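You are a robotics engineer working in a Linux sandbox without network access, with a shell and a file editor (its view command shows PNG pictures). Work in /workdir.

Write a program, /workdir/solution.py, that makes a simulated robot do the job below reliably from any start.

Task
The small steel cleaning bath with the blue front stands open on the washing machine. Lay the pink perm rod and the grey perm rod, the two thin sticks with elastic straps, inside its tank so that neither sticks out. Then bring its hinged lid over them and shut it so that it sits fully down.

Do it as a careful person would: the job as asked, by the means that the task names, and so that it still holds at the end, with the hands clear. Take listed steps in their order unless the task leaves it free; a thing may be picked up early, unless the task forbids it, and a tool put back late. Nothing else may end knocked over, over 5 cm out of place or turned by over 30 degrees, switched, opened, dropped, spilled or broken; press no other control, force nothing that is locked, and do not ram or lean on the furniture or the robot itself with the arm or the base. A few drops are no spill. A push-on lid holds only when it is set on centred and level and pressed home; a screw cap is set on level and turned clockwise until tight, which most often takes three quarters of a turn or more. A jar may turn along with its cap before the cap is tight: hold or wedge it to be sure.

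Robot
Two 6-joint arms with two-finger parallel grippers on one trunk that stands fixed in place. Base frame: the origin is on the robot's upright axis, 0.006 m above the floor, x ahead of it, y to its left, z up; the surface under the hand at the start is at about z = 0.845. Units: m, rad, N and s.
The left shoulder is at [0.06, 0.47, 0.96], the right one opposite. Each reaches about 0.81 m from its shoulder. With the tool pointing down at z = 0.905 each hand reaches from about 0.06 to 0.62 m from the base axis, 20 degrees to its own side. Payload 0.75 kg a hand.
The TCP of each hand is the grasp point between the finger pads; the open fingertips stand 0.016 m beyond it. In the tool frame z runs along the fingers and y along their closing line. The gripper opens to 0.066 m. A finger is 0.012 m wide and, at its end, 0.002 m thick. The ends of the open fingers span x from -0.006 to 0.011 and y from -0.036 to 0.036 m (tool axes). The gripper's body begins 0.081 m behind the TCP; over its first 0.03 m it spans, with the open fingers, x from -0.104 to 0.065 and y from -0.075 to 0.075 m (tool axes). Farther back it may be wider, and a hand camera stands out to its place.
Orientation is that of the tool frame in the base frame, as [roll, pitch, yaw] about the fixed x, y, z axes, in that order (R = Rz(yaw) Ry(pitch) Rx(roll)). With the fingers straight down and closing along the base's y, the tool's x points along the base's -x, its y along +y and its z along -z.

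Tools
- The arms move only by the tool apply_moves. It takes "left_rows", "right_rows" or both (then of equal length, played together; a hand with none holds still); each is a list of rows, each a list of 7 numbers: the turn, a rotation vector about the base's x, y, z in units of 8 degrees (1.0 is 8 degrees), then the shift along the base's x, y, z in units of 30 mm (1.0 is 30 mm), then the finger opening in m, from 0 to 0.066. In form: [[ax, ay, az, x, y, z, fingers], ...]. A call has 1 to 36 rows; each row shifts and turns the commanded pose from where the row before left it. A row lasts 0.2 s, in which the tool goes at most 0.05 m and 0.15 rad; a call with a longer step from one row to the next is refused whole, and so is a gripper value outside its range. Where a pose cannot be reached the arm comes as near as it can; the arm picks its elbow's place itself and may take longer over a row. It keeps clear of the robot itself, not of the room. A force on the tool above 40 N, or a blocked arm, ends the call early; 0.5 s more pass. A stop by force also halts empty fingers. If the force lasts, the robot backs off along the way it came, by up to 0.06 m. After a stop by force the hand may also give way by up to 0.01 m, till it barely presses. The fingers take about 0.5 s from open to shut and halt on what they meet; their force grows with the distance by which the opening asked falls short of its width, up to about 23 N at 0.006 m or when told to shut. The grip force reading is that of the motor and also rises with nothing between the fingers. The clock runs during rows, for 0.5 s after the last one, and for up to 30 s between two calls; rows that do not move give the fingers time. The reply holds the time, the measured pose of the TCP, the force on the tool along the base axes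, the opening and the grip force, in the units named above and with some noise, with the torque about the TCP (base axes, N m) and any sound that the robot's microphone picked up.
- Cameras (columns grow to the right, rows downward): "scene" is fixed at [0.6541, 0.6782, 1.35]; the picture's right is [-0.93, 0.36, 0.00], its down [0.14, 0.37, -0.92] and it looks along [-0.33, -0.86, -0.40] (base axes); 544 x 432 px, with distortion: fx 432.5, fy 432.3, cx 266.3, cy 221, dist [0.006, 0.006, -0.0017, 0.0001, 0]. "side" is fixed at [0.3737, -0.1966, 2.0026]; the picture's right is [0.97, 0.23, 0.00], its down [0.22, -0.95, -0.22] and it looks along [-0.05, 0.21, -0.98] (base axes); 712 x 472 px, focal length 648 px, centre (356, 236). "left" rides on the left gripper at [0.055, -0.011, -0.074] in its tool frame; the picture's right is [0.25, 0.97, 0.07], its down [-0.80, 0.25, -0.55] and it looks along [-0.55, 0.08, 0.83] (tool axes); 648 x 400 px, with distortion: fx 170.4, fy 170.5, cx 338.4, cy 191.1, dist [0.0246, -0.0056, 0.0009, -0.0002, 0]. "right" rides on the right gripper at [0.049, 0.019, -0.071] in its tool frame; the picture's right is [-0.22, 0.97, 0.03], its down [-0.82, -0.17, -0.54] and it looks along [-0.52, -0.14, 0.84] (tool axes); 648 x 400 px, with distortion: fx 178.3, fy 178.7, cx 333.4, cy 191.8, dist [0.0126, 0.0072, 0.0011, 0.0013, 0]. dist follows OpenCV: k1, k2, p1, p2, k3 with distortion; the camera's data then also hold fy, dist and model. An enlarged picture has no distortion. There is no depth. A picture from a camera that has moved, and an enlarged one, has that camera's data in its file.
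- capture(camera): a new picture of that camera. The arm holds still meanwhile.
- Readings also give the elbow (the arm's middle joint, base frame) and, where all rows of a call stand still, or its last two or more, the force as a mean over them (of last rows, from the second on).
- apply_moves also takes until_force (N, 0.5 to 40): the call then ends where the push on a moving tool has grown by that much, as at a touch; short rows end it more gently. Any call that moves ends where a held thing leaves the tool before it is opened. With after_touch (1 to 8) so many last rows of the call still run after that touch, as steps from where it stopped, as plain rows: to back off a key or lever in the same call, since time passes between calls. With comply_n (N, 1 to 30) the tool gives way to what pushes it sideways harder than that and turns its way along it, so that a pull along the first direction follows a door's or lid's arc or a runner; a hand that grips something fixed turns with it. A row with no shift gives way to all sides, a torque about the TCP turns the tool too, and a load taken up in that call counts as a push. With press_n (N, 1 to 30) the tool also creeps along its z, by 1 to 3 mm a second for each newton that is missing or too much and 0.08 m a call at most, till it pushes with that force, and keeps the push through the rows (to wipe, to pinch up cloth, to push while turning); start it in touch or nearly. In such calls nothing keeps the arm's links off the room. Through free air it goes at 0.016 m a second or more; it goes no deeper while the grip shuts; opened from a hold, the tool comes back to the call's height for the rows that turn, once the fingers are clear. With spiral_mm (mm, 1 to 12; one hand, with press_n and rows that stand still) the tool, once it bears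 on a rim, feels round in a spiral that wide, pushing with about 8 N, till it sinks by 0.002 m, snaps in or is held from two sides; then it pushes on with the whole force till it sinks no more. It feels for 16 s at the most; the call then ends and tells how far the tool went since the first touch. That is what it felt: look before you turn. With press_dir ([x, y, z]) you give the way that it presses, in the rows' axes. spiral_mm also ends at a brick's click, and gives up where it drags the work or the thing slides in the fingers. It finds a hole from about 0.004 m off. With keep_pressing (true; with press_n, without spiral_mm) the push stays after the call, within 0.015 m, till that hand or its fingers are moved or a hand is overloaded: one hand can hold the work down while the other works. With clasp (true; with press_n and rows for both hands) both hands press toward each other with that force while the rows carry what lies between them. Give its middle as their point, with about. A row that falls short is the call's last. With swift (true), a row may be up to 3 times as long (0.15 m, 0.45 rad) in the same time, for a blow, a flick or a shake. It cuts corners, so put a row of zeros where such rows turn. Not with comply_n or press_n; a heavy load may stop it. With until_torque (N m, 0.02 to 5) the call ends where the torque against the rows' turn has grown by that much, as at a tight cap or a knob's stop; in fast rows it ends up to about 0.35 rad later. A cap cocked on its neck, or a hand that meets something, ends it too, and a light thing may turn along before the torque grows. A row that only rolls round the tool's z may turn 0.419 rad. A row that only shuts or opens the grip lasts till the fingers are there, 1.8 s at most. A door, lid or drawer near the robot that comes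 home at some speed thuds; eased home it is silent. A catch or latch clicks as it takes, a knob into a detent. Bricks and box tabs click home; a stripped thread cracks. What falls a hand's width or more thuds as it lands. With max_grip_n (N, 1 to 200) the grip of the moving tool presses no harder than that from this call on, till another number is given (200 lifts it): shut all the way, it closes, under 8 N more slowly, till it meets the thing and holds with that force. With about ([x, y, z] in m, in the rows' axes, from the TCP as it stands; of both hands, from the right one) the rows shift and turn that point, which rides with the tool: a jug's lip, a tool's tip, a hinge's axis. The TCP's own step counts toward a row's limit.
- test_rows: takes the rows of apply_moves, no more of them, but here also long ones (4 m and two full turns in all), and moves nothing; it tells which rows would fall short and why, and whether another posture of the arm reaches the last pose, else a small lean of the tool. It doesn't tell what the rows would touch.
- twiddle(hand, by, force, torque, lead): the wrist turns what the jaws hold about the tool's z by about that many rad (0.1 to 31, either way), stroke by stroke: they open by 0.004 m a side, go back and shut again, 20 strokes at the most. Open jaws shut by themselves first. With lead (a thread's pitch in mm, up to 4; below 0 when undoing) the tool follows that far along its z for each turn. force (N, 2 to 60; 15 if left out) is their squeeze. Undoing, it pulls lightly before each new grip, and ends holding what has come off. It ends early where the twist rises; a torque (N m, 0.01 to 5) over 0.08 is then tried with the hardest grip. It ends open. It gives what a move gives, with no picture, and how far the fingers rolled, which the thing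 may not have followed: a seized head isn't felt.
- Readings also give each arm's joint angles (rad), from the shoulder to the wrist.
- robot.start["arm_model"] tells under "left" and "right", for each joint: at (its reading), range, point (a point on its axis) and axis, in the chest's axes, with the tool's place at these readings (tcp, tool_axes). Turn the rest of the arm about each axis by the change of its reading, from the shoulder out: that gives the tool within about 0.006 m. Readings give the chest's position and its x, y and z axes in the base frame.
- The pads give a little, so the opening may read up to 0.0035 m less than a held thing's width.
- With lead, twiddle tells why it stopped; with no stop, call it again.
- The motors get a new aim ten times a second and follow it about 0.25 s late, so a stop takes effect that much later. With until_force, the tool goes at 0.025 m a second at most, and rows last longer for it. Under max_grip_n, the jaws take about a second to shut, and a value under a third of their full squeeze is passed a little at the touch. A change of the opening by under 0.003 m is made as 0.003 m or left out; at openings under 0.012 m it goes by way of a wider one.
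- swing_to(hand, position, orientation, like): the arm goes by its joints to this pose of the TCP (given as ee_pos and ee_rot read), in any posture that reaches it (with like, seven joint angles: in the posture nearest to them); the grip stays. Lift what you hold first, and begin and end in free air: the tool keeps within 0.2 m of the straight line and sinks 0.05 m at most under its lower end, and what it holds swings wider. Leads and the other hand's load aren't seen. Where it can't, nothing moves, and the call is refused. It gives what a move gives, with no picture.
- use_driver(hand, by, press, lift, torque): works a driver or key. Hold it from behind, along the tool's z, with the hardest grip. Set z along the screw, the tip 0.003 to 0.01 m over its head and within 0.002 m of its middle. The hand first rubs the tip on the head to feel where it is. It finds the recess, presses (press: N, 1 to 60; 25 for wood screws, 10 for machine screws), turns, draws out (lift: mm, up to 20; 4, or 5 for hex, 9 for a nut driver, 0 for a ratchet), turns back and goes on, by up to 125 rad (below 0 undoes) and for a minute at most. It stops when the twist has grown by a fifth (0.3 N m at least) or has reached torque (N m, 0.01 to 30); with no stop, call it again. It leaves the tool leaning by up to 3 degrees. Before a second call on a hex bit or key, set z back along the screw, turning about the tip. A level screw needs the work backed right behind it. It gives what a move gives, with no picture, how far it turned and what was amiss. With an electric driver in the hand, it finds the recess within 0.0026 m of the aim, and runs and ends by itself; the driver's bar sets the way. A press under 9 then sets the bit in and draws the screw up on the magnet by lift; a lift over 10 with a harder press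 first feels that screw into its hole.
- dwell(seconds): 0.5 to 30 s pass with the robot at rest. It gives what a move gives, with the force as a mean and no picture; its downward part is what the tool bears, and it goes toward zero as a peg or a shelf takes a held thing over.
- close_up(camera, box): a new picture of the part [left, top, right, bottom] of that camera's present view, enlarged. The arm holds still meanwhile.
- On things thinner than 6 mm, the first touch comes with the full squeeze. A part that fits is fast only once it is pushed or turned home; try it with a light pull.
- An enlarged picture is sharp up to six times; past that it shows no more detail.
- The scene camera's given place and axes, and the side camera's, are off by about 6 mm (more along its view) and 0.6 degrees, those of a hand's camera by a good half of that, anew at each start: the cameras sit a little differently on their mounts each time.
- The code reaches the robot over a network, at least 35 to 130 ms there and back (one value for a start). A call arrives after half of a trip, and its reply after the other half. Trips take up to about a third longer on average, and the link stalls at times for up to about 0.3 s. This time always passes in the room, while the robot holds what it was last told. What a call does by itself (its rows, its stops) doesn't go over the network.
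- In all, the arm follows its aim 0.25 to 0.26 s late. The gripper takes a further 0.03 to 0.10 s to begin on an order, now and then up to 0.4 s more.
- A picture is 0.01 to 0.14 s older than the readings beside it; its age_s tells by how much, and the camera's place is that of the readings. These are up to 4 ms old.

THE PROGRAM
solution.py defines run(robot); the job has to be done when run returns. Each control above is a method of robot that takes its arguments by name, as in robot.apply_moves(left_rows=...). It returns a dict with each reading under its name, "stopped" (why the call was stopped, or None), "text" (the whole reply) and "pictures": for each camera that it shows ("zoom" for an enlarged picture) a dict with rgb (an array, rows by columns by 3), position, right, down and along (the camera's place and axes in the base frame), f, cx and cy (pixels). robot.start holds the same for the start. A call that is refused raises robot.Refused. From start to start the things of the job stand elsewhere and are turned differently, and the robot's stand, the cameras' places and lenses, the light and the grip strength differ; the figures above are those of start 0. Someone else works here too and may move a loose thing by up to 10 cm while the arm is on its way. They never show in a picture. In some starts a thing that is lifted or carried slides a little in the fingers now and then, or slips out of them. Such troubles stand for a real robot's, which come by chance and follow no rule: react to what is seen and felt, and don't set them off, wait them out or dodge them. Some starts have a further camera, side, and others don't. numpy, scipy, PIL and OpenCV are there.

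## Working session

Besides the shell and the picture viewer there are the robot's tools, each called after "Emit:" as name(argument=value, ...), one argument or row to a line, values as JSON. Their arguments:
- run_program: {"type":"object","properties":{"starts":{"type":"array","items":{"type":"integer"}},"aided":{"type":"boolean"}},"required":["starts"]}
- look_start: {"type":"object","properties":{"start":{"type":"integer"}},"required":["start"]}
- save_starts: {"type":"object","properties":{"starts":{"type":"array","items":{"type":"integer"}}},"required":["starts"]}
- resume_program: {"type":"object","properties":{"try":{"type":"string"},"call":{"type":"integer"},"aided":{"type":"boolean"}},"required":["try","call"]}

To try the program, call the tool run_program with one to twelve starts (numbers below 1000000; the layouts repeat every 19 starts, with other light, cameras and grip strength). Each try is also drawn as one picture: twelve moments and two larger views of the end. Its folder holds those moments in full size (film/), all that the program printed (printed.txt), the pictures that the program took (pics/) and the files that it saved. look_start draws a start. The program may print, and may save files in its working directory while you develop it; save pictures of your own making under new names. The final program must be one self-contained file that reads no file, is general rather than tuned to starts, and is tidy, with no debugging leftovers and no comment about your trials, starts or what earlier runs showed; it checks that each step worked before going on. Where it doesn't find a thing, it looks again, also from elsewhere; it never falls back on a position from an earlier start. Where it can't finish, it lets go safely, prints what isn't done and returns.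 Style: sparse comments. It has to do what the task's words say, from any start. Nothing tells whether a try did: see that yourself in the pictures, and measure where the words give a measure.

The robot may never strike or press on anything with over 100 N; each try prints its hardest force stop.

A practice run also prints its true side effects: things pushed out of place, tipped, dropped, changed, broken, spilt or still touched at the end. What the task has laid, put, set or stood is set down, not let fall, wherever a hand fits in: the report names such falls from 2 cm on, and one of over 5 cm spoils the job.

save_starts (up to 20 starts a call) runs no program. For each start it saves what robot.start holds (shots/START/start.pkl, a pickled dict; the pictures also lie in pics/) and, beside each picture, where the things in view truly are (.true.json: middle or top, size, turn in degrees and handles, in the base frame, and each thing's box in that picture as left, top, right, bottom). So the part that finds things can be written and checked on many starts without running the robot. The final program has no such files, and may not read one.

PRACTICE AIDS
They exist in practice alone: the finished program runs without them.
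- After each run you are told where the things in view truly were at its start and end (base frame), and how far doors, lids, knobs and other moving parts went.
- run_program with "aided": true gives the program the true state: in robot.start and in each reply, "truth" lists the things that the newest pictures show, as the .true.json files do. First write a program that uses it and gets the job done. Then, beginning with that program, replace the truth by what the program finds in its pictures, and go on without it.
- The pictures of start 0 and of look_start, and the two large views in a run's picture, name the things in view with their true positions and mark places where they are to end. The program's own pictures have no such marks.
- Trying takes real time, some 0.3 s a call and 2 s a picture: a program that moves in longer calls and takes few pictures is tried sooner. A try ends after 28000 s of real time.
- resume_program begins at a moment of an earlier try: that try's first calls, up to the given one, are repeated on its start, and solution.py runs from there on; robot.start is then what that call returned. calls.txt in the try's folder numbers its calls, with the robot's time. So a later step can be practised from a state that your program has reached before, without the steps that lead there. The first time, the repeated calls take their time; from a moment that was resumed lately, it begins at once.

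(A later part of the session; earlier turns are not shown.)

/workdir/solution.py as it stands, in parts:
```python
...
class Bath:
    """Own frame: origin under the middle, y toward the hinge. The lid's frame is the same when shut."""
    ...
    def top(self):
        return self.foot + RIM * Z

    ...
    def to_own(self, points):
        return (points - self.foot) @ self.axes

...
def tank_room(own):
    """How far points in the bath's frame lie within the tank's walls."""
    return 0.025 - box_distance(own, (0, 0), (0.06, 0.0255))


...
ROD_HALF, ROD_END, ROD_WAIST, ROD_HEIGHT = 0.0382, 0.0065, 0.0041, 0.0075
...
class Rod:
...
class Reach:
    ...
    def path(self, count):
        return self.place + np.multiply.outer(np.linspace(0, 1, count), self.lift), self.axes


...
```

Emit:
run_program(
  starts=[768227,234803,569090,529761,422032,853048,561760,192686,399407],
)

```text
start 768227: the program ran to its end; ended at 352 s after 181 calls; force stops 0; side effects: none; picture: runs/024_start768227/film.png
truly, at the start (base frame, m): perm rod middle [0.536, 0.158, 0.852], turned 132.0 degrees; ultrasonic bath middle [0.374, 0.015, 0.906], turned 73.0 degrees; perm rod middle [0.577, -0.134, 0.852], turned -84.0 degrees; ultrasonic bath lid middle [0.303, 0.036, 1.042], turned to 97.7 degrees (shut 0.0, open 100.0); ultrasonic bath cord middle [0.276, 0.156, 0.863]; ultrasonic bath plug middle [0.371, 0.147, 0.864], turned -96.0 degrees; ultrasonic bath timer middle [0.461, 0.041, 0.899], turned to 0.0 degrees (shut 0.0, open 240.0); washer program dial middle [0.288, 0.079, 0.771], turned to -0.0 degrees (shut 0.0, open 315.0); washer power button middle [0.282, -0.076, 0.755], slid to -0.0 (shut 0.0, open 0.002); washer start button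 middle [0.273, -0.181, 0.755], slid to -0.0 (shut 0.0, open 0.002)
truly, at the end (base frame, m): perm rod middle [0.375, 0.017, 0.936], turned 15.0 degrees; ultrasonic bath middle [0.374, 0.015, 0.906], turned 73.0 degrees; perm rod middle [0.388, 0.062, 0.937], turned -36.0 degrees; ultrasonic bath lid middle [0.378, 0.014, 0.971], turned to -0.0 degrees (shut 0.0, open 100.0)
truly, parts that move: ultrasonic bath lid turns from 0 (shut) to 100 (open) degrees: 97.7 at the start, -0 to 97.7 on the way, -0 at the end; ultrasonic bath timer turns from 0 (shut) to 240 (open) degrees: 0 at the start, 0 to 0 on the way, 0 at the end; washer program dial turns from 0 (shut) to 315 (open) degrees: -0 at the start, -0 to -0 on the way, -0 at the end; washer power button slides from 0 (shut) to 2 (open) mm: -0 at the start, -0 to -0 on the way, -0 at the end; washer start button slides from 0 (shut) to 2 (open) mm: -0 at the start, -0 to -0 on the way, -0 at the end; washer soap drawer slides from 0 (shut) to 200 (open) mm: 0 at the start, 0 to 0 on the way, 0 at the end; tumble dryer water tank slides from 0 (shut) to 200 (open) mm: 0 at the start, 0 to 0 on the way, 0 at the end
Both rods lie in the tank and the lid is shut.

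start 234803: the program ran to its end; ended at 367 s after 185 calls; force stops 0; side effects: none; picture: runs/024_start234803/film.png
truly, at the start (base frame, m): perm rod middle [0.479, -0.167, 0.854], turned 180.0 degrees; ultrasonic bath middle [0.385, 0.02, 0.908], turned -83.0 degrees; perm rod middle [0.532, 0.329, 0.854], turned -101.0 degrees; ultrasonic bath lid middle [0.454, 0.029, 1.044], turned to 94.4 degrees (shut 0.0, open 100.0); ultrasonic bath timer middle [0.316, -0.039, 0.901], turned to 0.0 degrees (shut 0.0, open 240.0); tumble dryer program dial middle [0.233, -0.541, 0.773], turned to -0.0 degrees (shut 0.0, open 315.0); tumble dryer water tank middle [0.314, -0.357, 0.765], slid to 0.0 (shut 0.0, open 0.2); washer program dial middle [0.247, 0.099, 0.773], turned to -0.0 degrees (shut 0.0, open 315.0)
truly, at the end (base frame, m): perm rod middle [0.409, 0.007, 0.938], turned -85.0 degrees; ultrasonic bath middle [0.385, 0.02, 0.908], turned -83.0 degrees; perm rod middle [0.382, 0.049, 0.938], turned 43.0 degrees; ultrasonic bath lid middle [0.381, 0.02, 0.973], turned to -0.0 degrees (shut 0.0, open 100.0)
truly, parts that move: ultrasonic bath lid turns from 0 (shut) to 100 (open) degrees: 94.4 at the start, -0 to 94.4 on the way, -0 at the end; ultrasonic bath timer turns from 0 (shut) to 240 (open) degrees: 0 at the start, 0 to 0 on the way, 0 at the end; tumble dryer program dial turns from 0 (shut) to 315 (open) degrees: -0 at the start, -0 to -0 on the way, -0 at the end; tumble dryer water tank slides from 0 (shut) to 200 (open) mm: 0 at the start, 0 to 0 on the way, 0 at the end; washer program dial turns from 0 (shut) to 315 (open) degrees: -0 at the start, -0 to -0 on the way, -0 at the end; washer start button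 slides from 0 (shut) to 2 (open) mm: -0 at the start, -0 to -0 on the way, -0 at the end; washer power button slides from 0 (shut) to 2 (open) mm: -0 at the start, -0 to -0 on the way, -0 at the end; washer soap drawer slides from 0 (shut) to 200 (open) mm: 0 at the start, 0 to 0 on the way, 0 at the end
Both rods lie in the tank and the lid is shut.

start 569090: the program ran to its end; ended at 506 s after 242 calls; force stops 0; side effects: none; picture: runs/024_start569090/film.png
truly, at the start (base frame, m): perm rod middle [0.391, -0.155, 0.849], turned 73.0 degrees; ultrasonic bath middle [0.433, 0.132, 0.903], turned 76.0 degrees; perm rod middle [0.387, 0.311, 0.849], turned -180.0 degrees; ultrasonic bath lid middle [0.358, 0.151, 1.039], turned to 100.0 degrees (shut 0.0, open 100.0); ultrasonic bath cord middle [0.321, 0.253, 0.868]; ultrasonic bath plug middle [0.418, 0.266, 0.861], turned -89.0 degrees; ultrasonic bath timer middle [0.518, 0.162, 0.897], turned to 0.0 degrees (shut 0.0, open 240.0); tumble dryer water tank middle [0.36, -0.42, 0.76], slid to 0.0 (shut 0.0, open 0.2); tumble dryer program dial middle [0.288, -0.608, 0.768], turned to -0.0 degrees (shut 0.0, open 315.0); washer soap drawer middle [0.353, 0.217, 0.761], slid to 0.0 (shut 0.0, open 0.2); washer program dial middle [0.272, 0.032, 0.768], turned to -0.0 degrees (shut 0.0, open 315.0)
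truly, at the end (base frame, m): perm rod middle [0.439, 0.153, 0.934], turned -166.0 degrees; ultrasonic bath middle [0.433, 0.132, 0.903], turned 76.0 degrees; perm rod middle [0.426, 0.124, 0.933], turned 10.0 degrees; ultrasonic bath lid middle [0.436, 0.131, 0.968], turned to -0.0 degrees (shut 0.0, open 100.0); ultrasonic bath cord middle [0.321, 0.253, 0.868]
truly, parts that move: ultrasonic bath lid turns from 0 (shut) to 100 (open) degrees: 100 at the start, -0 to 100 on the way, -0 at the end; ultrasonic bath timer turns from 0 (shut) to 240 (open) degrees: 0 at the start, 0 to 0 on the way, 0 at the end; tumble dryer water tank slides from 0 (shut) to 200 (open) mm: 0 at the start, 0 to 0 on the way, 0 at the end; tumble dryer program dial turns from 0 (shut) to 315 (open) degrees: -0 at the start, -0 to -0 on the way, -0 at the end; washer soap drawer slides from 0 (shut) to 200 (open) mm: 0 at the start, 0 to 0 on the way, 0 at the end; washer program dial turns from 0 (shut) to 315 (open) degrees: -0 at the start, -0 to -0 on the way, -0 at the end; washer power button slides from 0 (shut) to 2 (open) mm: -0 at the start, -0 to -0 on the way, -0 at the end; washer start button slides from 0 (shut) to 2 (open) mm: -0 at the start, -0 to -0 on the way, -0 at the end
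Both rods lie in the tank and the lid is shut.

start 529761: the program ran to its end; ended at 456 s after 223 calls; force stops 0; side effects: none; picture: runs/024_start529761/film.png
truly, at the start (base frame, m): perm rod middle [0.433, 0.162, 0.86], turned 170.0 degrees; ultrasonic bath middle [0.517, 0.036, 0.914], turned 14.0 degrees; perm rod middle [0.567, -0.264, 0.86], turned 42.0 degrees; ultrasonic bath lid middle [0.5, 0.101, 1.051], turned to 92.5 degrees (shut 0.0, open 100.0); tumble dryer water tank middle [0.398, -0.499, 0.771], slid to 0.0 (shut 0.0, open 0.2); ultrasonic bath cord middle [0.561, 0.169, 0.888]; washer soap drawer middle [0.365, 0.138, 0.772], slid to 0.0 (shut 0.0, open 0.2); washer start button middle [0.325, -0.309, 0.763], slid to -0.0 (shut 0.0, open 0.002); ultrasonic bath timer middle [0.585, -0.025, 0.908], turned to 0.0 degrees (shut 0.0, open 240.0); washer program dial middle [0.291, -0.051, 0.779], turned to -0.0 degrees (shut 0.0, open 315.0); tumble dryer program dial middle [0.334, -0.689, 0.779], turned to -0.0 degrees (shut 0.0, open 315.0)
truly, at the end (base frame, m): perm rod middle [0.49, 0.07, 0.945], turned -166.0 degrees; ultrasonic bath middle [0.517, 0.036, 0.914], turned 14.0 degrees; perm rod middle [0.488, 0.042, 0.945], turned 21.0 degrees; ultrasonic bath lid middle [0.518, 0.032, 0.979], turned to -0.0 degrees (shut 0.0, open 100.0)
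truly, parts that move: ultrasonic bath lid turns from 0 (shut) to 100 (open) degrees: 92.5 at the start, -0 to 92.5 on the way, -0 at the end; tumble dryer water tank slides from 0 (shut) to 200 (open) mm: 0 at the start, 0 to 0 on the way, 0 at the end; washer soap drawer slides from 0 (shut) to 200 (open) mm: 0 at the start, 0 to 0 on the way, 0 at the end; washer start button slides from 0 (shut) to 2 (open) mm: -0 at the start, -0 to -0 on the way, -0 at the end; ultrasonic bath timer turns from 0 (shut) to 240 (open) degrees: 0 at the start, 0 to 0 on the way, 0 at the end; washer program dial turns from 0 (shut) to 315 (open) degrees: -0 at the start, -0 to -0 on the way, -0 at the end; tumble dryer program dial turns from 0 (shut) to 315 (open) degrees: -0 at the start, -0 to -0 on the way, -0 at the end; washer power button slides from 0 (shut) to 2 (open) mm: -0 at the start, -0 to -0 on the way, -0 at the end
Both rods lie in the tank and the lid is shut.

start 422032: the program ran to its end; ended at 373 s after 189 calls; force stops 0; side effects: none; picture: runs/024_start422032/film.png
truly, at the start (base frame, m): perm rod middle [0.503, -0.12, 0.856], turned -157.0 degrees; ultrasonic bath middle [0.535, 0.034, 0.91], turned -120.0 degrees; perm rod middle [0.412, 0.283, 0.856], turned 151.0 degrees; ultrasonic bath lid middle [0.601, -0.004, 1.046], turned to 100.0 degrees (shut 0.0, open 100.0); ultrasonic bath timer middle [0.444, 0.03, 0.904], turned to 0.0 degrees (shut 0.0, open 240.0); tumble dryer water tank middle [0.382, -0.416, 0.767], slid to 0.0 (shut 0.0, open 0.2); tumble dryer program dial middle [0.314, -0.605, 0.775], turned to -0.0 degrees (shut 0.0, open 315.0); washer soap drawer middle [0.362, 0.221, 0.768], slid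 to 0.0 (shut 0.0, open 0.2); washer program dial middle [0.285, 0.034, 0.775], turned to -0.0 degrees (shut 0.0, open 315.0)
truly, at the end (base frame, m): perm rod middle [0.533, 0.03, 0.941], turned -101.0 degrees; ultrasonic bath middle [0.535, 0.034, 0.91], turned -120.0 degrees; perm rod middle [0.573, 0.041, 0.941], turned -117.0 degrees; ultrasonic bath lid middle [0.532, 0.036, 0.976], turned to -0.0 degrees (shut 0.0, open 100.0)
truly, parts that move: ultrasonic bath lid turns from 0 (shut) to 100 (open) degrees: 100 at the start, -0 to 100 on the way, -0 at the end; ultrasonic bath timer turns from 0 (shut) to 240 (open) degrees: 0 at the start, 0 to 0 on the way, 0 at the end; tumble dryer water tank slides from 0 (shut) to 200 (open) mm: 0 at the start, 0 to 0 on the way, 0 at the end; tumble dryer program dial turns from 0 (shut) to 315 (open) degrees: -0 at the start, -0 to -0 on the way, -0 at the end; washer soap drawer slides from 0 (shut) to 200 (open) mm: 0 at the start, 0 to 0 on the way, 0 at the end; washer program dial turns from 0 (shut) to 315 (open) degrees: -0 at the start, -0 to -0 on the way, -0 at the end; washer power button slides from 0 (shut) to 2 (open) mm: -0 at the start, -0 to -0 on the way, -0 at the end; washer start button slides from 0 (shut) to 2 (open) mm: -0 at the start, -0 to -0 on the way, -0 at the end
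Both rods lie in the tank and the lid is shut.

start 853048: the program ran to its end; ended at 358 s after 180 calls; force stops 0; side effects: none; picture: runs/024_start853048/film.png
truly, at the start (base frame, m): perm rod middle [0.395, -0.317, 0.852], turned -180.0 degrees; ultrasonic bath middle [0.355, 0.008, 0.906], turned -91.0 degrees; perm rod middle [0.59, 0.163, 0.852], turned 36.0 degrees; ultrasonic bath lid middle [0.426, 0.006, 1.043], turned to 95.5 degrees (shut 0.0, open 100.0); ultrasonic bath timer middle [0.278, -0.041, 0.9], turned to 0.0 degrees (shut 0.0, open 240.0); ultrasonic bath cord middle [0.514, -0.154, 0.861]; washer power button middle [0.275, -0.17, 0.756], slid to -0.0 (shut 0.0, open 0.002); washer program dial middle [0.279, -0.015, 0.772], turned to -0.0 degrees (shut 0.0, open 315.0)
truly, at the end (base frame, m): perm rod middle [0.354, 0.037, 0.937], turned -164.0 degrees; ultrasonic bath middle [0.355, 0.008, 0.906], turned -91.0 degrees; perm rod middle [0.372, -0.011, 0.937], turned -91.0 degrees; ultrasonic bath lid middle [0.351, 0.008, 0.972], turned to -0.0 degrees (shut 0.0, open 100.0)
truly, parts that move: ultrasonic bath lid turns from 0 (shut) to 100 (open) degrees: 95.5 at the start, -0 to 95.5 on the way, -0 at the end; ultrasonic bath timer turns from 0 (shut) to 240 (open) degrees: 0 at the start, 0 to 0 on the way, 0 at the end; washer power button slides from 0 (shut) to 2 (open) mm: -0 at the start, -0 to -0 on the way, -0 at the end; washer program dial turns from 0 (shut) to 315 (open) degrees: -0 at the start, -0 to -0 on the way, -0 at the end; washer soap drawer slides from 0 (shut) to 200 (open) mm: 0 at the start, 0 to 0 on the way, 0 at the end; tumble dryer water tank slides from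 0 (shut) to 200 (open) mm: 0 at the start, 0 to 0 on the way, 0 at the end; washer start button slides from 0 (shut) to 2 (open) mm: -0 at the start, -0 to -0 on the way, -0 at the end; tumble dryer program dial turns from 0 (shut) to 315 (open) degrees: -0 at the start, -0 to -0 on the way, -0 at the end
Both rods lie in the tank and the lid is shut.

start 561760: the program ran to its end; ended at 359 s after 174 calls; force stops 0; side effects: none; picture: runs/024_start561760/film.png
truly, at the start (base frame, m): perm rod middle [0.46, 0.25, 0.863], turned -81.0 degrees; ultrasonic bath middle [0.387, 0.02, 0.917], turned -133.0 degrees; perm rod middle [0.394, -0.228, 0.863], turned -1.0 degrees; ultrasonic bath lid middle [0.443, -0.033, 1.053], turned to 100.0 degrees (shut 0.0, open 100.0); ultrasonic bath timer middle [0.298, 0.036, 0.911], turned to 0.0 degrees (shut 0.0, open 240.0); ultrasonic bath cord middle [0.491, -0.148, 0.872]; washer power button middle [0.272, -0.12, 0.766], slid to -0.0 (shut 0.0, open 0.002); washer program dial middle [0.263, 0.035, 0.782], turned to -0.0 degrees (shut 0.0, open 315.0)
truly, at the end (base frame, m): perm rod middle [0.429, 0.024, 0.948], turned -122.0 degrees; ultrasonic bath middle [0.387, 0.02, 0.917], turned -133.0 degrees; perm rod middle [0.38, 0.011, 0.948], turned 97.0 degrees; ultrasonic bath lid middle [0.384, 0.023, 0.982], turned to -0.0 degrees (shut 0.0, open 100.0)
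truly, parts that move: ultrasonic bath lid turns from 0 (shut) to 100 (open) degrees: 100 at the start, -0 to 100 on the way, -0 at the end; ultrasonic bath timer turns from 0 (shut) to 240 (open) degrees: 0 at the start, 0 to 0 on the way, 0 at the end; washer power button slides from 0 (shut) to 2 (open) mm: -0 at the start, -0 to -0 on the way, -0 at the end; washer program dial turns from 0 (shut) to 315 (open) degrees: -0 at the start, -0 to -0 on the way, -0 at the end; washer soap drawer slides from 0 (shut) to 200 (open) mm: 0 at the start, 0 to 0 on the way, 0 at the end; washer start button slides from 0 (shut) to 2 (open) mm: -0 at the start, -0 to -0 on the way, -0 at the end; tumble dryer water tank slides from 0 (shut) to 200 (open) mm: 0 at the start, 0 to 0 on the way, 0 at the end; tumble dryer program dial turns from 0 (shut) to 315 (open) degrees: -0 at the start, -0 to -0 on the way, -0 at the end
Both rods lie in the tank and the lid is shut.

start 192686: the program ran to its end; ended at 351 s after 177 calls; force stops 0; side effects: none; picture: runs/024_start192686/film.png
truly, at the start (base frame, m): perm rod middle [0.369, -0.193, 0.855], turned -125.0 degrees; ultrasonic bath middle [0.488, 0.043, 0.909], turned -99.0 degrees; perm rod middle [0.32, 0.171, 0.855], turned 9.0 degrees; ultrasonic bath lid middle [0.556, 0.032, 1.046], turned to 93.0 degrees (shut 0.0, open 100.0); ultrasonic bath timer middle [0.406, 0.005, 0.903], turned to 0.0 degrees (shut 0.0, open 240.0); washer program dial middle [0.274, 0.015, 0.774], turned to -0.0 degrees (shut 0.0, open 315.0); washer power button middle [0.285, -0.14, 0.758], slid to -0.0 (shut 0.0, open 0.002); ultrasonic bath cord middle [0.558, -0.126, 0.863]; washer soap drawer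 middle [0.363, 0.197, 0.767], slid to 0.0 (shut 0.0, open 0.2); washer start button middle [0.287, -0.245, 0.758], slid to -0.0 (shut 0.0, open 0.002)
truly, at the end (base frame, m): perm rod middle [0.488, 0.037, 0.939], turned -169.0 degrees; ultrasonic bath middle [0.488, 0.043, 0.909], turned -99.0 degrees; perm rod middle [0.483, -0.003, 0.94], turned -26.0 degrees; ultrasonic bath lid middle [0.485, 0.043, 0.974], turned to -0.0 degrees (shut 0.0, open 100.0)
truly, parts that move: ultrasonic bath lid turns from 0 (shut) to 100 (open) degrees: 93 at the start, -0 to 93 on the way, -0 at the end; ultrasonic bath timer turns from 0 (shut) to 240 (open) degrees: 0 at the start, 0 to 0 on the way, 0 at the end; washer program dial turns from 0 (shut) to 315 (open) degrees: -0 at the start, -0 to -0 on the way, -0 at the end; washer power button slides from 0 (shut) to 2 (open) mm: -0 at the start, -0 to -0 on the way, -0 at the end; washer soap drawer slides from 0 (shut) to 200 (open) mm: 0 at the start, 0 to 0 on the way, 0 at the end; washer start button slides from 0 (shut) to 2 (open) mm: -0 at the start, -0 to -0 on the way, -0 at the end; tumble dryer water tank slides from 0 (shut) to 200 (open) mm: 0 at the start, 0 to 0 on the way, 0 at the end; tumble dryer program dial turns from 0 (shut) to 315 (open) degrees: -0 at the start, -0 to -0 on the way, -0 at the end
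Both rods lie in the tank and the lid is shut.

start 399407: the program ran to its end; ended at 389 s after 190 calls; force stops 0; side effects: none; picture: runs/024_start399407/film.png
truly, at the start (base frame, m): perm rod middle [0.565, -0.19, 0.848], turned 120.0 degrees; ultrasonic bath middle [0.518, 0.035, 0.902], turned -119.0 degrees; perm rod middle [0.476, 0.24, 0.848], turned 140.0 degrees; ultrasonic bath lid middle [0.585, -0.003, 1.038], turned to 100.0 degrees (shut 0.0, open 100.0); ultrasonic bath timer middle [0.427, 0.028, 0.896], turned to 0.0 degrees (shut 0.0, open 240.0); ultrasonic bath cord middle [0.55, -0.132, 0.872]; washer program dial middle [0.254, 0.034, 0.768], turned to -0.0 degrees (shut 0.0, open 315.0); washer soap drawer middle [0.335, 0.22, 0.761], slid to 0.0 (shut 0.0, open 0.2)
truly, at the end (base frame, m): perm rod middle [0.511, 0.042, 0.933], turned 82.0 degrees; ultrasonic bath middle [0.518, 0.035, 0.902], turned -119.0 degrees; perm rod middle [0.554, 0.047, 0.933], turned -119.0 degrees; ultrasonic bath lid middle [0.514, 0.037, 0.968], turned to -0.0 degrees (shut 0.0, open 100.0)
truly, parts that move: ultrasonic bath lid turns from 0 (shut) to 100 (open) degrees: 100 at the start, -0 to 100 on the way, -0 at the end; ultrasonic bath timer turns from 0 (shut) to 240 (open) degrees: 0 at the start, 0 to 0 on the way, 0 at the end; washer program dial turns from 0 (shut) to 315 (open) degrees: -0 at the start, -0 to -0 on the way, -0 at the end; washer soap drawer slides from 0 (shut) to 200 (open) mm: 0 at the start, 0 to 0 on the way, 0 at the end; tumble dryer water tank slides from 0 (shut) to 200 (open) mm: 0 at the start, 0 to 0 on the way, 0 at the end; tumble dryer program dial turns from 0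 (shut) to 315 (open) degrees: -0 at the start, -0 to -0 on the way, -0 at the end
Both rods lie in the tank and the lid is shut.
```

```bash
cd /workdir; md5sum solution.py
```

```text
0073f1171e681feb1afc0e7f7880b2d2  solution.py
```

Emit:
run_program(
  starts=[223012,168255,597314,438931,94120,606665,327138,570871,266721],
)

```text
start 223012: the program ran to its end; ended at 471 s after 227 calls; force stops 0; side effects: none; picture: runs/025_start223012/film.png
truly, at the start (base frame, m): perm rod middle [0.41, -0.243, 0.866], turned -39.0 degrees; ultrasonic bath middle [0.548, 0.051, 0.92], turned -67.0 degrees; perm rod middle [0.482, 0.255, 0.866], turned 25.0 degrees; ultrasonic bath lid middle [0.619, 0.08, 1.056], turned to 100.0 degrees (shut 0.0, open 100.0); tumble dryer water tank middle [0.355, -0.423, 0.778], slid to 0.0 (shut 0.0, open 0.2); tumble dryer program dial middle [0.278, -0.609, 0.786], turned to -0.0 degrees (shut 0.0, open 315.0); ultrasonic bath timer middle [0.498, -0.025, 0.914], turned to 0.0 degrees (shut 0.0, open 240.0); washer program dial middle [0.278, 0.031, 0.786], turned to -0.0 degrees (shut 0.0, open 315.0); washer soap drawer middle [0.364, 0.214, 0.779], slid to 0.0 (shut 0.0, open 0.2)
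truly, at the end (base frame, m): perm rod middle [0.577, 0.088, 0.951], turned -66.0 degrees; ultrasonic bath middle [0.548, 0.051, 0.92], turned -67.0 degrees; perm rod middle [0.574, 0.045, 0.951], turned -64.0 degrees; ultrasonic bath lid middle [0.545, 0.049, 0.986], turned to -0.0 degrees (shut 0.0, open 100.0)
truly, parts that move: ultrasonic bath lid turns from 0 (shut) to 100 (open) degrees: 100 at the start, -0 to 100 on the way, -0 at the end; tumble dryer water tank slides from 0 (shut) to 200 (open) mm: 0 at the start, 0 to 0 on the way, 0 at the end; tumble dryer program dial turns from 0 (shut) to 315 (open) degrees: -0 at the start, -0 to -0 on the way, -0 at the end; ultrasonic bath timer turns from 0 (shut) to 240 (open) degrees: 0 at the start, 0 to 0 on the way, 0 at the end; washer program dial turns from 0 (shut) to 315 (open) degrees: -0 at the start, -0 to -0 on the way, -0 at the end; washer soap drawer slides from 0 (shut) to 200 (open) mm: 0 at the start, 0 to 0 on the way, 0 at the end; washer power button slides from 0 (shut) to 2 (open) mm: -0 at the start, -0 to -0 on the way, -0 at the end; washer start button slides from 0 (shut) to 2 (open) mm: -0 at the start, -0 to -0 on the way, -0 at the end
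Both rods lie in the tank and the lid is shut.

start 168255: the program ran to its end; ended at 377 s after 182 calls; force stops 0; side effects: none; picture: runs/025_start168255/film.png
truly, at the start (base frame, m): perm rod middle [0.646, 0.201, 0.859], turned -83.0 degrees; ultrasonic bath middle [0.455, 0.004, 0.912], turned 3.0 degrees; perm rod middle [0.645, -0.245, 0.859], turned -31.0 degrees; ultrasonic bath lid middle [0.452, 0.073, 1.049], turned to 93.3 degrees (shut 0.0, open 100.0); tumble dryer water tank middle [0.383, -0.442, 0.77], slid to 0.0 (shut 0.0, open 0.2); tumble dryer program dial middle [0.284, -0.617, 0.778], turned to -0.0 degrees (shut 0.0, open 315.0)
truly, at the end (base frame, m): perm rod middle [0.438, -0.005, 0.943], turned -64.0 degrees; ultrasonic bath middle [0.455, 0.004, 0.912], turned 3.0 degrees; perm rod middle [0.499, 0.011, 0.943], turned 71.0 degrees; ultrasonic bath lid middle [0.455, 0.0, 0.978], turned to -0.0 degrees (shut 0.0, open 100.0)
truly, parts that move: ultrasonic bath lid turns from 0 (shut) to 100 (open) degrees: 93.3 at the start, -0 to 93.4 on the way, -0 at the end; tumble dryer water tank slides from 0 (shut) to 200 (open) mm: 0 at the start, 0 to 0 on the way, 0 at the end; tumble dryer program dial turns from 0 (shut) to 315 (open) degrees: -0 at the start, -0 to -0 on the way, -0 at the end; ultrasonic bath timer turns from 0 (shut) to 240 (open) degrees: 0 at the start, 0 to 0 on the way, 0 at the end; washer program dial turns from 0 (shut) to 315 (open) degrees: -0 at the start, -0 to -0 on the way, -0 at the end; washer power button slides from 0 (shut) to 2 (open) mm: -0 at the start, -0 to -0 on the way, -0 at the end; washer start button slides from 0 (shut) to 2 (open) mm: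 -0 at the start, -0 to -0 on the way, -0 at the end; washer soap drawer slides from 0 (shut) to 200 (open) mm: 0 at the start, 0 to 0 on the way, 0 at the end
Both rods lie in the tank and the lid is shut.

start 597314: the program ran to its end; ended at 494 s after 240 calls; force stops 0; side effects: none; picture: runs/025_start597314/film.png
truly, at the start (base frame, m): perm rod middle [0.366, 0.275, 0.853], turned 167.0 degrees; ultrasonic bath middle [0.51, -0.07, 0.906], turned -139.0 degrees; perm rod middle [0.429, -0.234, 0.853], turned 23.0 degrees; ultrasonic bath lid middle [0.561, -0.128, 1.042], turned to 100.0 degrees (shut 0.0, open 100.0); ultrasonic bath timer middle [0.423, -0.046, 0.9], turned to 0.0 degrees (shut 0.0, open 240.0); ultrasonic bath cord middle [0.579, -0.192, 0.864]; washer power button middle [0.322, -0.147, 0.756], slid to -0.0 (shut 0.0, open 0.002); washer start button middle [0.328, -0.252, 0.756], slid to -0.0 (shut 0.0, open 0.002)
truly, at the end (base frame, m): perm rod middle [0.513, -0.1, 0.937], turned 46.0 degrees; ultrasonic bath middle [0.51, -0.07, 0.906], turned -139.0 degrees; perm rod middle [0.544, -0.044, 0.937], turned -27.0 degrees; ultrasonic bath lid middle [0.508, -0.067, 0.972], turned to -0.0 degrees (shut 0.0, open 100.0)
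truly, parts that move: ultrasonic bath lid turns from 0 (shut) to 100 (open) degrees: 100 at the start, -0 to 100 on the way, -0 at the end; ultrasonic bath timer turns from 0 (shut) to 240 (open) degrees: 0 at the start, 0 to 0 on the way, 0 at the end; washer power button slides from 0 (shut) to 2 (open) mm: -0 at the start, -0 to -0 on the way, -0 at the end; washer start button slides from 0 (shut) to 2 (open) mm: -0 at the start, -0 to -0 on the way, -0 at the end; washer soap drawer slides from 0 (shut) to 200 (open) mm: 0 at the start, 0 to 0 on the way, 0 at the end; washer program dial turns from 0 (shut) to 315 (open) degrees: -0 at the start, -0 to -0 on the way, -0 at the end; washer door turns from 0 (shut) to 130 (open) degrees: 0 at the start, 0 to 0 on the way, 0 at the end; tumble dryer water tank slides from 0 (shut) to 200 (open) mm: 0 at the start, 0 to 0 on the way, 0 at the end
Both rods lie in the tank and the lid is shut.

start 438931: the program ran to its end; ended at 362 s after 180 calls; force stops 0; side effects: none; picture: runs/025_start438931/film.png
truly, at the start (base frame, m): perm rod middle [0.385, -0.159, 0.855], turned -75.0 degrees; ultrasonic bath middle [0.39, 0.093, 0.909], turned -96.0 degrees; perm rod middle [0.521, 0.227, 0.855], turned -128.0 degrees; ultrasonic bath lid middle [0.458, 0.086, 1.046], turned to 93.1 degrees (shut 0.0, open 100.0); ultrasonic bath timer middle [0.31, 0.05, 0.903], turned to 0.0 degrees (shut 0.0, open 240.0); tumble dryer water tank middle [0.322, -0.391, 0.767], slid to 0.0 (shut 0.0, open 0.2); tumble dryer program dial middle [0.229, -0.569, 0.775], turned to -0.0 degrees (shut 0.0, open 315.0); washer soap drawer middle [0.391, 0.243, 0.768], slid to 0.0 (shut 0.0, open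 0.2); washer program dial middle [0.288, 0.069, 0.775], turned to -0.0 degrees (shut 0.0, open 315.0)
truly, at the end (base frame, m): perm rod middle [0.411, 0.074, 0.94], turned 93.0 degrees; ultrasonic bath middle [0.39, 0.093, 0.909], turned -96.0 degrees; perm rod middle [0.397, 0.133, 0.94], turned 5.0 degrees; ultrasonic bath lid middle [0.386, 0.093, 0.975], turned to -0.0 degrees (shut 0.0, open 100.0)
truly, parts that move: ultrasonic bath lid turns from 0 (shut) to 100 (open) degrees: 93.1 at the start, -0 to 93.1 on the way, -0 at the end; ultrasonic bath timer turns from 0 (shut) to 240 (open) degrees: 0 at the start, 0 to 0 on the way, 0 at the end; tumble dryer water tank slides from 0 (shut) to 200 (open) mm: 0 at the start, 0 to 0 on the way, 0 at the end; tumble dryer program dial turns from 0 (shut) to 315 (open) degrees: -0 at the start, -0 to -0 on the way, -0 at the end; washer soap drawer slides from 0 (shut) to 200 (open) mm: 0 at the start, 0 to 0 on the way, 0 at the end; washer program dial turns from 0 (shut) to 315 (open) degrees: -0 at the start, -0 to -0 on the way, -0 at the end; washer power button slides from 0 (shut) to 2 (open) mm: -0 at the start, -0 to -0 on the way, -0 at the end; washer start button slides from 0 (shut) to 2 (open) mm: -0 at the start, -0 to -0 on the way, -0 at the end
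Both rods lie in the tank and the lid is shut.

start 94120: the program ran to its end; ended at 400 s after 187 calls; force stops 0; side effects: none; picture: runs/025_start94120/film.png
truly, at the start (base frame, m): perm rod middle [0.598, 0.172, 0.865], turned -78.0 degrees; ultrasonic bath middle [0.457, 0.016, 0.919], turned 8.0 degrees; perm rod middle [0.394, -0.156, 0.865], turned 95.0 degrees; ultrasonic bath lid middle [0.447, 0.089, 1.055], turned to 96.9 degrees (shut 0.0, open 100.0); tumble dryer program dial middle [0.208, -0.545, 0.784], turned to -0.0 degrees (shut 0.0, open 315.0); tumble dryer water tank middle [0.312, -0.373, 0.776], slid to 0.0 (shut 0.0, open 0.2); washer program dial middle [0.304, 0.088, 0.784], turned to -0.0 degrees (shut 0.0, open 315.0); ultrasonic bath timer middle [0.517, -0.052, 0.913], turned to 0.0 degrees (shut 0.0, open 240.0)
truly, at the end (base frame, m): perm rod middle [0.457, -0.001, 0.949], turned -35.0 degrees; ultrasonic bath middle [0.457, 0.016, 0.919], turned 8.0 degrees; perm rod middle [0.431, 0.052, 0.949], turned 11.0 degrees; ultrasonic bath lid middle [0.458, 0.012, 0.984], turned to -0.0 degrees (shut 0.0, open 100.0)
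truly, parts that move: ultrasonic bath lid turns from 0 (shut) to 100 (open) degrees: 96.9 at the start, -0 to 96.9 on the way, -0 at the end; tumble dryer program dial turns from 0 (shut) to 315 (open) degrees: -0 at the start, -0 to -0 on the way, -0 at the end; tumble dryer water tank slides from 0 (shut) to 200 (open) mm: 0 at the start, 0 to 0 on the way, 0 at the end; washer program dial turns from 0 (shut) to 315 (open) degrees: -0 at the start, -0 to -0 on the way, -0 at the end; ultrasonic bath timer turns from 0 (shut) to 240 (open) degrees: 0 at the start, 0 to 0 on the way, 0 at the end; washer soap drawer slides from 0 (shut) to 200 (open) mm: 0 at the start, 0 to 0 on the way, 0 at the end; washer start button slides from 0 (shut) to 2 (open) mm: -0 at the start, -0 to -0 on the way, -0 at the end; washer power button slides from 0 (shut) to 2 (open) mm: -0 at the start, -0 to -0 on the way, -0 at the end
Both rods lie in the tank and the lid is shut.

start 606665: the program ran to its end; ended at 419 s after 196 calls; force stops 0; side effects: none; picture: runs/025_start606665/film.png
truly, at the start (base frame, m): perm rod middle [0.392, 0.205, 0.864], turned 19.0 degrees; ultrasonic bath middle [0.412, -0.042, 0.918], turned 26.0 degrees; perm rod middle [0.449, -0.217, 0.864], turned 74.0 degrees; ultrasonic bath lid middle [0.379, 0.027, 1.053], turned to 100.0 degrees (shut 0.0, open 100.0); tumble dryer water tank middle [0.404, -0.494, 0.775], slid to 0.0 (shut 0.0, open 0.2); washer start button middle [0.329, -0.305, 0.767], slid to -0.0 (shut 0.0, open 0.002); tumble dryer program dial middle [0.341, -0.686, 0.783], turned to -0.0 degrees (shut 0.0, open 315.0)
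truly, at the end (base frame, m): perm rod middle [0.418, -0.02, 0.948], turned 28.0 degrees; ultrasonic bath middle [0.412, -0.042, 0.918], turned 26.0 degrees; perm rod middle [0.386, -0.055, 0.948], turned -58.0 degrees; ultrasonic bath lid middle [0.414, -0.046, 0.983], turned to -0.0 degrees (shut 0.0, open 100.0)
truly, parts that move: ultrasonic bath lid turns from 0 (shut) to 100 (open) degrees: 100 at the start, -0 to 100 on the way, -0 at the end; tumble dryer water tank slides from 0 (shut) to 200 (open) mm: 0 at the start, 0 to 0 on the way, 0 at the end; washer start button slides from 0 (shut) to 2 (open) mm: -0 at the start, -0 to -0 on the way, -0 at the end; tumble dryer program dial turns from 0 (shut) to 315 (open) degrees: -0 at the start, -0 to -0 on the way, -0 at the end; ultrasonic bath timer turns from 0 (shut) to 240 (open) degrees: 0 at the start, 0 to 0 on the way, 0 at the end; washer soap drawer slides from 0 (shut) to 200 (open) mm: 0 at the start, 0 to 0 on the way, 0 at the end; washer program dial turns from 0 (shut) to 315 (open) degrees: -0 at the start, -0 to -0 on the way, -0 at the end; washer power button slides from 0 (shut) to 2 (open) mm: -0 at the start, -0 to -0 on the way, -0 at the end
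Both rods lie in the tank and the lid is shut.

start 327138: the program ran to its end; ended at 492 s after 234 calls; force stops 0; side effects: none; picture: runs/025_start327138/film.png
truly, at the start (base frame, m): perm rod middle [0.4, 0.298, 0.851], turned -107.0 degrees; ultrasonic bath middle [0.426, 0.113, 0.905], turned 97.0 degrees; perm rod middle [0.412, -0.138, 0.851], turned -88.0 degrees; ultrasonic bath lid middle [0.35, 0.105, 1.041], turned to 100.0 degrees (shut 0.0, open 100.0); ultrasonic bath cord middle [0.289, 0.205, 0.855]; ultrasonic bath plug middle [0.385, 0.228, 0.863], turned -85.0 degrees; ultrasonic bath timer middle [0.496, 0.172, 0.899], turned to 0.0 degrees (shut 0.0, open 240.0); tumble dryer program dial middle [0.317, -0.595, 0.77], turned to -0.0 degrees (shut 0.0, open 315.0); tumble dryer water tank middle [0.382, -0.405, 0.762], slid to 0.0 (shut 0.0, open 0.2); washer soap drawer middle [0.349, 0.232, 0.763], slid to 0.0 (shut 0.0, open 0.2); washer program dial middle [0.276, 0.044, 0.77], turned to -0.0 degrees (shut 0.0, open 315.0)
truly, at the end (base frame, m): perm rod middle [0.411, 0.172, 0.936], turned -156.0 degrees; ultrasonic bath middle [0.426, 0.113, 0.905], turned 97.0 degrees; perm rod middle [0.425, 0.096, 0.935], turned 14.0 degrees; ultrasonic bath lid middle [0.43, 0.114, 0.97], turned to -0.0 degrees (shut 0.0, open 100.0)
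truly, parts that move: ultrasonic bath lid turns from 0 (shut) to 100 (open) degrees: 100 at the start, -0 to 100 on the way, -0 at the end; ultrasonic bath timer turns from 0 (shut) to 240 (open) degrees: 0 at the start, 0 to 0 on the way, 0 at the end; tumble dryer program dial turns from 0 (shut) to 315 (open) degrees: -0 at the start, -0 to -0 on the way, -0 at the end; tumble dryer water tank slides from 0 (shut) to 200 (open) mm: 0 at the start, 0 to 0 on the way, 0 at the end; washer soap drawer slides from 0 (shut) to 200 (open) mm: 0 at the start, 0 to 0 on the way, 0 at the end; washer program dial turns from 0 (shut) to 315 (open) degrees: -0 at the start, -0 to -0 on the way, -0 at the end; washer power button slides from 0 (shut) to 2 (open) mm: -0 at the start, -0 to -0 on the way, -0 at the end; washer start button slides from 0 (shut) to 2 (open) mm: -0 at the start, -0 to -0 on the way, -0 at the end
Both rods lie in the tank and the lid is shut.

start 570871: the program ran to its end; ended at 558 s after 260 calls; force stops 0; side effects: none; picture: runs/025_start570871/film.png
truly, at the start (base frame, m): perm rod middle [0.56, -0.085, 0.851], turned -25.0 degrees; ultrasonic bath middle [0.456, 0.126, 0.904], turned -149.0 degrees; perm rod middle [0.301, 0.321, 0.851], turned -46.0 degrees; ultrasonic bath lid middle [0.49, 0.068, 1.041], turned to 92.3 degrees (shut 0.0, open 100.0); ultrasonic bath timer middle [0.374, 0.166, 0.898], turned to 0.0 degrees (shut 0.0, open 240.0); tumble dryer water tank middle [0.347, -0.402, 0.762], slid to 0.0 (shut 0.0, open 0.2); tumble dryer program dial middle [0.282, -0.592, 0.77], turned to -0.0 degrees (shut 0.0, open 315.0); washer soap drawer middle [0.313, 0.235, 0.763], slid to 0.0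 (shut 0.0, open 0.2); washer program dial middle [0.24, 0.047, 0.77], turned to -0.0 degrees (shut 0.0, open 315.0)
truly, at the end (base frame, m): perm rod middle [0.44, 0.081, 0.935], turned -163.0 degrees; ultrasonic bath middle [0.456, 0.126, 0.904], turned -149.0 degrees; perm rod middle [0.488, 0.146, 0.935], turned 145.0 degrees; ultrasonic bath lid middle [0.454, 0.129, 0.97], turned to -0.0 degrees (shut 0.0, open 100.0)
truly, parts that move: ultrasonic bath lid turns from 0 (shut) to 100 (open) degrees: 92.3 at the start, -0 to 92.3 on the way, -0 at the end; ultrasonic bath timer turns from 0 (shut) to 240 (open) degrees: 0 at the start, 0 to 0 on the way, 0 at the end; tumble dryer water tank slides from 0 (shut) to 200 (open) mm: 0 at the start, 0 to 0 on the way, 0 at the end; tumble dryer program dial turns from 0 (shut) to 315 (open) degrees: -0 at the start, -0 to -0 on the way, -0 at the end; washer soap drawer slides from 0 (shut) to 200 (open) mm: 0 at the start, 0 to 0 on the way, 0 at the end; washer program dial turns from 0 (shut) to 315 (open) degrees: -0 at the start, -0 to -0 on the way, -0 at the end; washer power button slides from 0 (shut) to 2 (open) mm: -0 at the start, -0 to -0 on the way, -0 at the end; washer door turns from 0 (shut) to 130 (open) degrees: 0 at the start, 0 to 0 on the way, 0 at the end
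Setback: the hands do not see the bath where it should be
Both rods lie in the tank and the lid is shut.

start 266721: the program ran to its end; ended at 391 s after 193 calls; force stops 0; side effects: none; picture: runs/025_start266721/film.png
truly, at the start (base frame, m): perm rod middle [0.522, 0.178, 0.859], turned -100.0 degrees; ultrasonic bath middle [0.367, 0.087, 0.912], turned 14.0 degrees; perm rod middle [0.368, -0.129, 0.859], turned -1.0 degrees; ultrasonic bath lid middle [0.35, 0.159, 1.049], turned to 97.4 degrees (shut 0.0, open 100.0); ultrasonic bath cord middle [0.41, 0.216, 0.892]; ultrasonic bath timer middle [0.434, 0.025, 0.906], turned to 0.0 degrees (shut 0.0, open 240.0); ultrasonic bath plug middle [0.479, 0.18, 0.87], turned -93.0 degrees; tumble dryer water tank middle [0.321, -0.417, 0.77], slid to 0.0 (shut 0.0, open 0.2); tumble dryer program dial middle [0.245, -0.603, 0.778], turned to -0.0 degrees (shut 0.0, open 315.0); washer soap drawer middle [0.329, 0.221, 0.771], slid to 0.0 (shut 0.0, open 0.2); washer program dial middle [0.244, 0.037, 0.778], turned to -0.0 degrees (shut 0.0, open 315.0)
truly, at the end (base frame, m): perm rod middle [0.384, 0.094, 0.94], turned -29.0 degrees; ultrasonic bath middle [0.367, 0.087, 0.912], turned 14.0 degrees; perm rod middle [0.351, 0.098, 0.948], turned -164.0 degrees; ultrasonic bath lid middle [0.368, 0.084, 0.978], turned to -0.0 degrees (shut 0.0, open 100.0)
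truly, parts that move: ultrasonic bath lid turns from 0 (shut) to 100 (open) degrees: 97.4 at the start, -0 to 97.4 on the way, -0 at the end; ultrasonic bath timer turns from 0 (shut) to 240 (open) degrees: 0 at the start, 0 to 0 on the way, 0 at the end; tumble dryer water tank slides from 0 (shut) to 200 (open) mm: 0 at the start, 0 to 0 on the way, 0 at the end; tumble dryer program dial turns from 0 (shut) to 315 (open) degrees: -0 at the start, -0 to -0 on the way, -0 at the end; washer soap drawer slides from 0 (shut) to 200 (open) mm: 0 at the start, 0 to 0 on the way, 0 at the end; washer program dial turns from 0 (shut) to 315 (open) degrees: -0 at the start, -0 to -0 on the way, -0 at the end; washer power button slides from 0 (shut) to 2 (open) mm: -0 at the start, -0 to -0 on the way, -0 at the end; washer start button slides from 0 (shut) to 2 (open) mm: -0 at the start, -0 to -0 on the way, -0 at the end
Both rods lie in the tank and the lid is shut.
```

```bash
cd /workdir && cp solution.py /tmp/sol.py && python - <<'E'
import sys; sys.path.insert(0,'/tmp')
from sol import *
D={768227:([.374,.015,.906,73],[.375,.017,.936,15],[.388,.062,.937,-36]),
234803:([.385,.02,.908,-83],[.409,.007,.938,-85],[.382,.049,.938,43]),
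569090:([.433,.132,.903,76],[.439,.153,.934,-166],[.426,.124,.933,10]),
529761:([.517,.036,.914,14],[.49,.07,.945,-166],[.488,.042,.945,21]),
422032:([.535,.034,.91,-120],[.533,.03,.941,-101],[.573,.041,.941,-117]),
853048:([.355,.008,.906,-91],[.354,.037,.937,-164],[.372,-.011,.937,-91]),
561760:([.387,.02,.917,-133],[.429,.024,.948,-122],[.38,.011,.948,97]),
192686:([.488,.043,.909,-99],[.488,.037,.939,-169],[.483,-.003,.94,-26]),
399407:([.518,.035,.902,-119],[.511,.042,.933,82],[.554,.047,.933,-119]),
223012:([.548,.051,.92,-67],[.577,.088,.951,-66],[.574,.045,.951,-64]),
168255:([.455,.004,.912,3],[.438,-.005,.943,-64],[.499,.011,.943,71]),
597314:([.51,-.07,.906,-139],[.513,-.1,.937,46],[.544,-.044,.937,-27]),
438931:([.39,.093,.909,-96],[.411,.074,.94,93],[.397,.133,.94,5]),
94120:([.457,.016,.919,8],[.457,-.001,.949,-35],[.431,.052,.949,11]),
606665:([.412,-.042,.918,26],[.418,-.02,.948,28],[.386,-.055,.948,-58]),
327138:([.426,.113,.905,97],[.411,.172,.936,-156],[.425,.096,.935,14]),
570871:([.456,.126,.904,-149],[.44,.081,.935,-163],[.488,.146,.935,145]),
266721:([.367,.087,.912,14],[.384,.094,.94,-29],[.351,.098,.948,-164])}
for s,(b,*rods) in D.items():
    B=Bath(b[0],b[1],b[2]-.061,np.radians(b[3]),0)
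    print(s,*['wall room %4.0f mm, top below rim %2.0f mm |'%((tank_room(B.to_own(Rod('',np.array(r[:3]),np.radians(r[3])).points)).min()-ROD_END)*1e3,(B.top[2]-r[2]-ROD_END)*1e3) for r in rods])
E
sed -n 1,36p runs/025_start570871/calls.txt | tr '\n' ';'; ls runs/025_start570871/pics | head -40 | tr '\n' ' '
```

```text
768227 wall room   17 mm, top below rim 23 mm | wall room   14 mm, top below rim 22 mm |
234803 wall room   21 mm, top below rim 24 mm | wall room   18 mm, top below rim 24 mm |
569090 wall room   15 mm, top below rim 23 mm | wall room   10 mm, top below rim 24 mm |
529761 wall room    4 mm, top below rim 23 mm | wall room   20 mm, top below rim 23 mm |
422032 wall room   33 mm, top below rim 23 mm | wall room   13 mm, top below rim 23 mm |
853048 wall room   12 mm, top below rim 22 mm | wall room   27 mm, top below rim 22 mm |
561760 wall room   10 mm, top below rim 23 mm | wall room   19 mm, top below rim 23 mm |
192686 wall room   13 mm, top below rim 24 mm | wall room   11 mm, top below rim 23 mm |
399407 wall room   23 mm, top below rim 22 mm | wall room   18 mm, top below rim 22 mm |
223012 wall room    2 mm, top below rim 23 mm | wall room   21 mm, top below rim 23 mm |
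168255 wall room    7 mm, top below rim 23 mm | wall room   10 mm, top below rim 23 mm |
597314 wall room   17 mm, top below rim 22 mm | wall room   12 mm, top below rim 22 mm |
438931 wall room   16 mm, top below rim 23 mm | wall room   10 mm, top below rim 23 mm |
94120 wall room    6 mm, top below rim 24 mm | wall room    3 mm, top below rim 24 mm |
606665 wall room   26 mm, top below rim 24 mm | wall room   12 mm, top below rim 24 mm |
327138 wall room    6 mm, top below rim 23 mm | wall room    9 mm, top below rim 24 mm |
570871 wall room    6 mm, top below rim 22 mm | wall room   14 mm, top below rim 22 mm |
266721 wall room   20 mm, top below rim 26 mm | wall room   28 mm, top below rim 18 mm |
1 4.0 s apply_moves;2 8.0 s apply_moves;3 8.1 s capture;4 8.3 s capture;5 14.9 s close_up;6 15.1 s close_up;7 21.9 s apply_moves;8 21.9 s close_up;9 28.7 s apply_moves;10 35.0 s apply_moves;11 36.9 s apply_moves;12 36.9 s close_up;13 47.5 s apply_moves;14 51.5 s apply_moves;15 55.5 s apply_moves;16 55.5 s capture;17 55.6 s capture;18 59.8 s apply_moves;19 59.8 s close_up;20 63.9 s apply_moves;21 67.8 s apply_moves;22 67.9 s close_up;23 72.0 s apply_moves;24 84.6 s close_up;25 84.7 s close_up;26 91.4 s apply_moves;27 91.5 s close_up;28 98.2 s apply_moves;29 104.4 s apply_moves;30 105.9 s apply_moves;31 106.0 s close_up;32 116.7 s apply_moves;33 116.7 s capture;34 118.0 s close_up;35 125.6 s apply_moves;36 125.6 s capture;000_left.json 000_left.png 000_right.json 000_right.png 000_scene.json 000_scene.png 000_side.json 000_side.png 004_scene.json 004_scene.png 005_side.json 005_side.png 006_zoom.json 006_zoom.png 008_zoom.json 008_zoom.png 011_zoom.json 011_zoom.png 017_zoom.json 017_zoom.png 023_scene.json 023_scene.png 024_side.json 024_side.png 026_zoom.json 026_zoom.png 030_zoom.json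 030_zoom.png 033_zoom.json 033_zoom.png 035_zoom.json 035_zoom.png 038_zoom.json 038_zoom.png 044_zoom.json 044_zoom.png 047_side.json 047_side.png 048_zoom.json 048_zoom.png 
```

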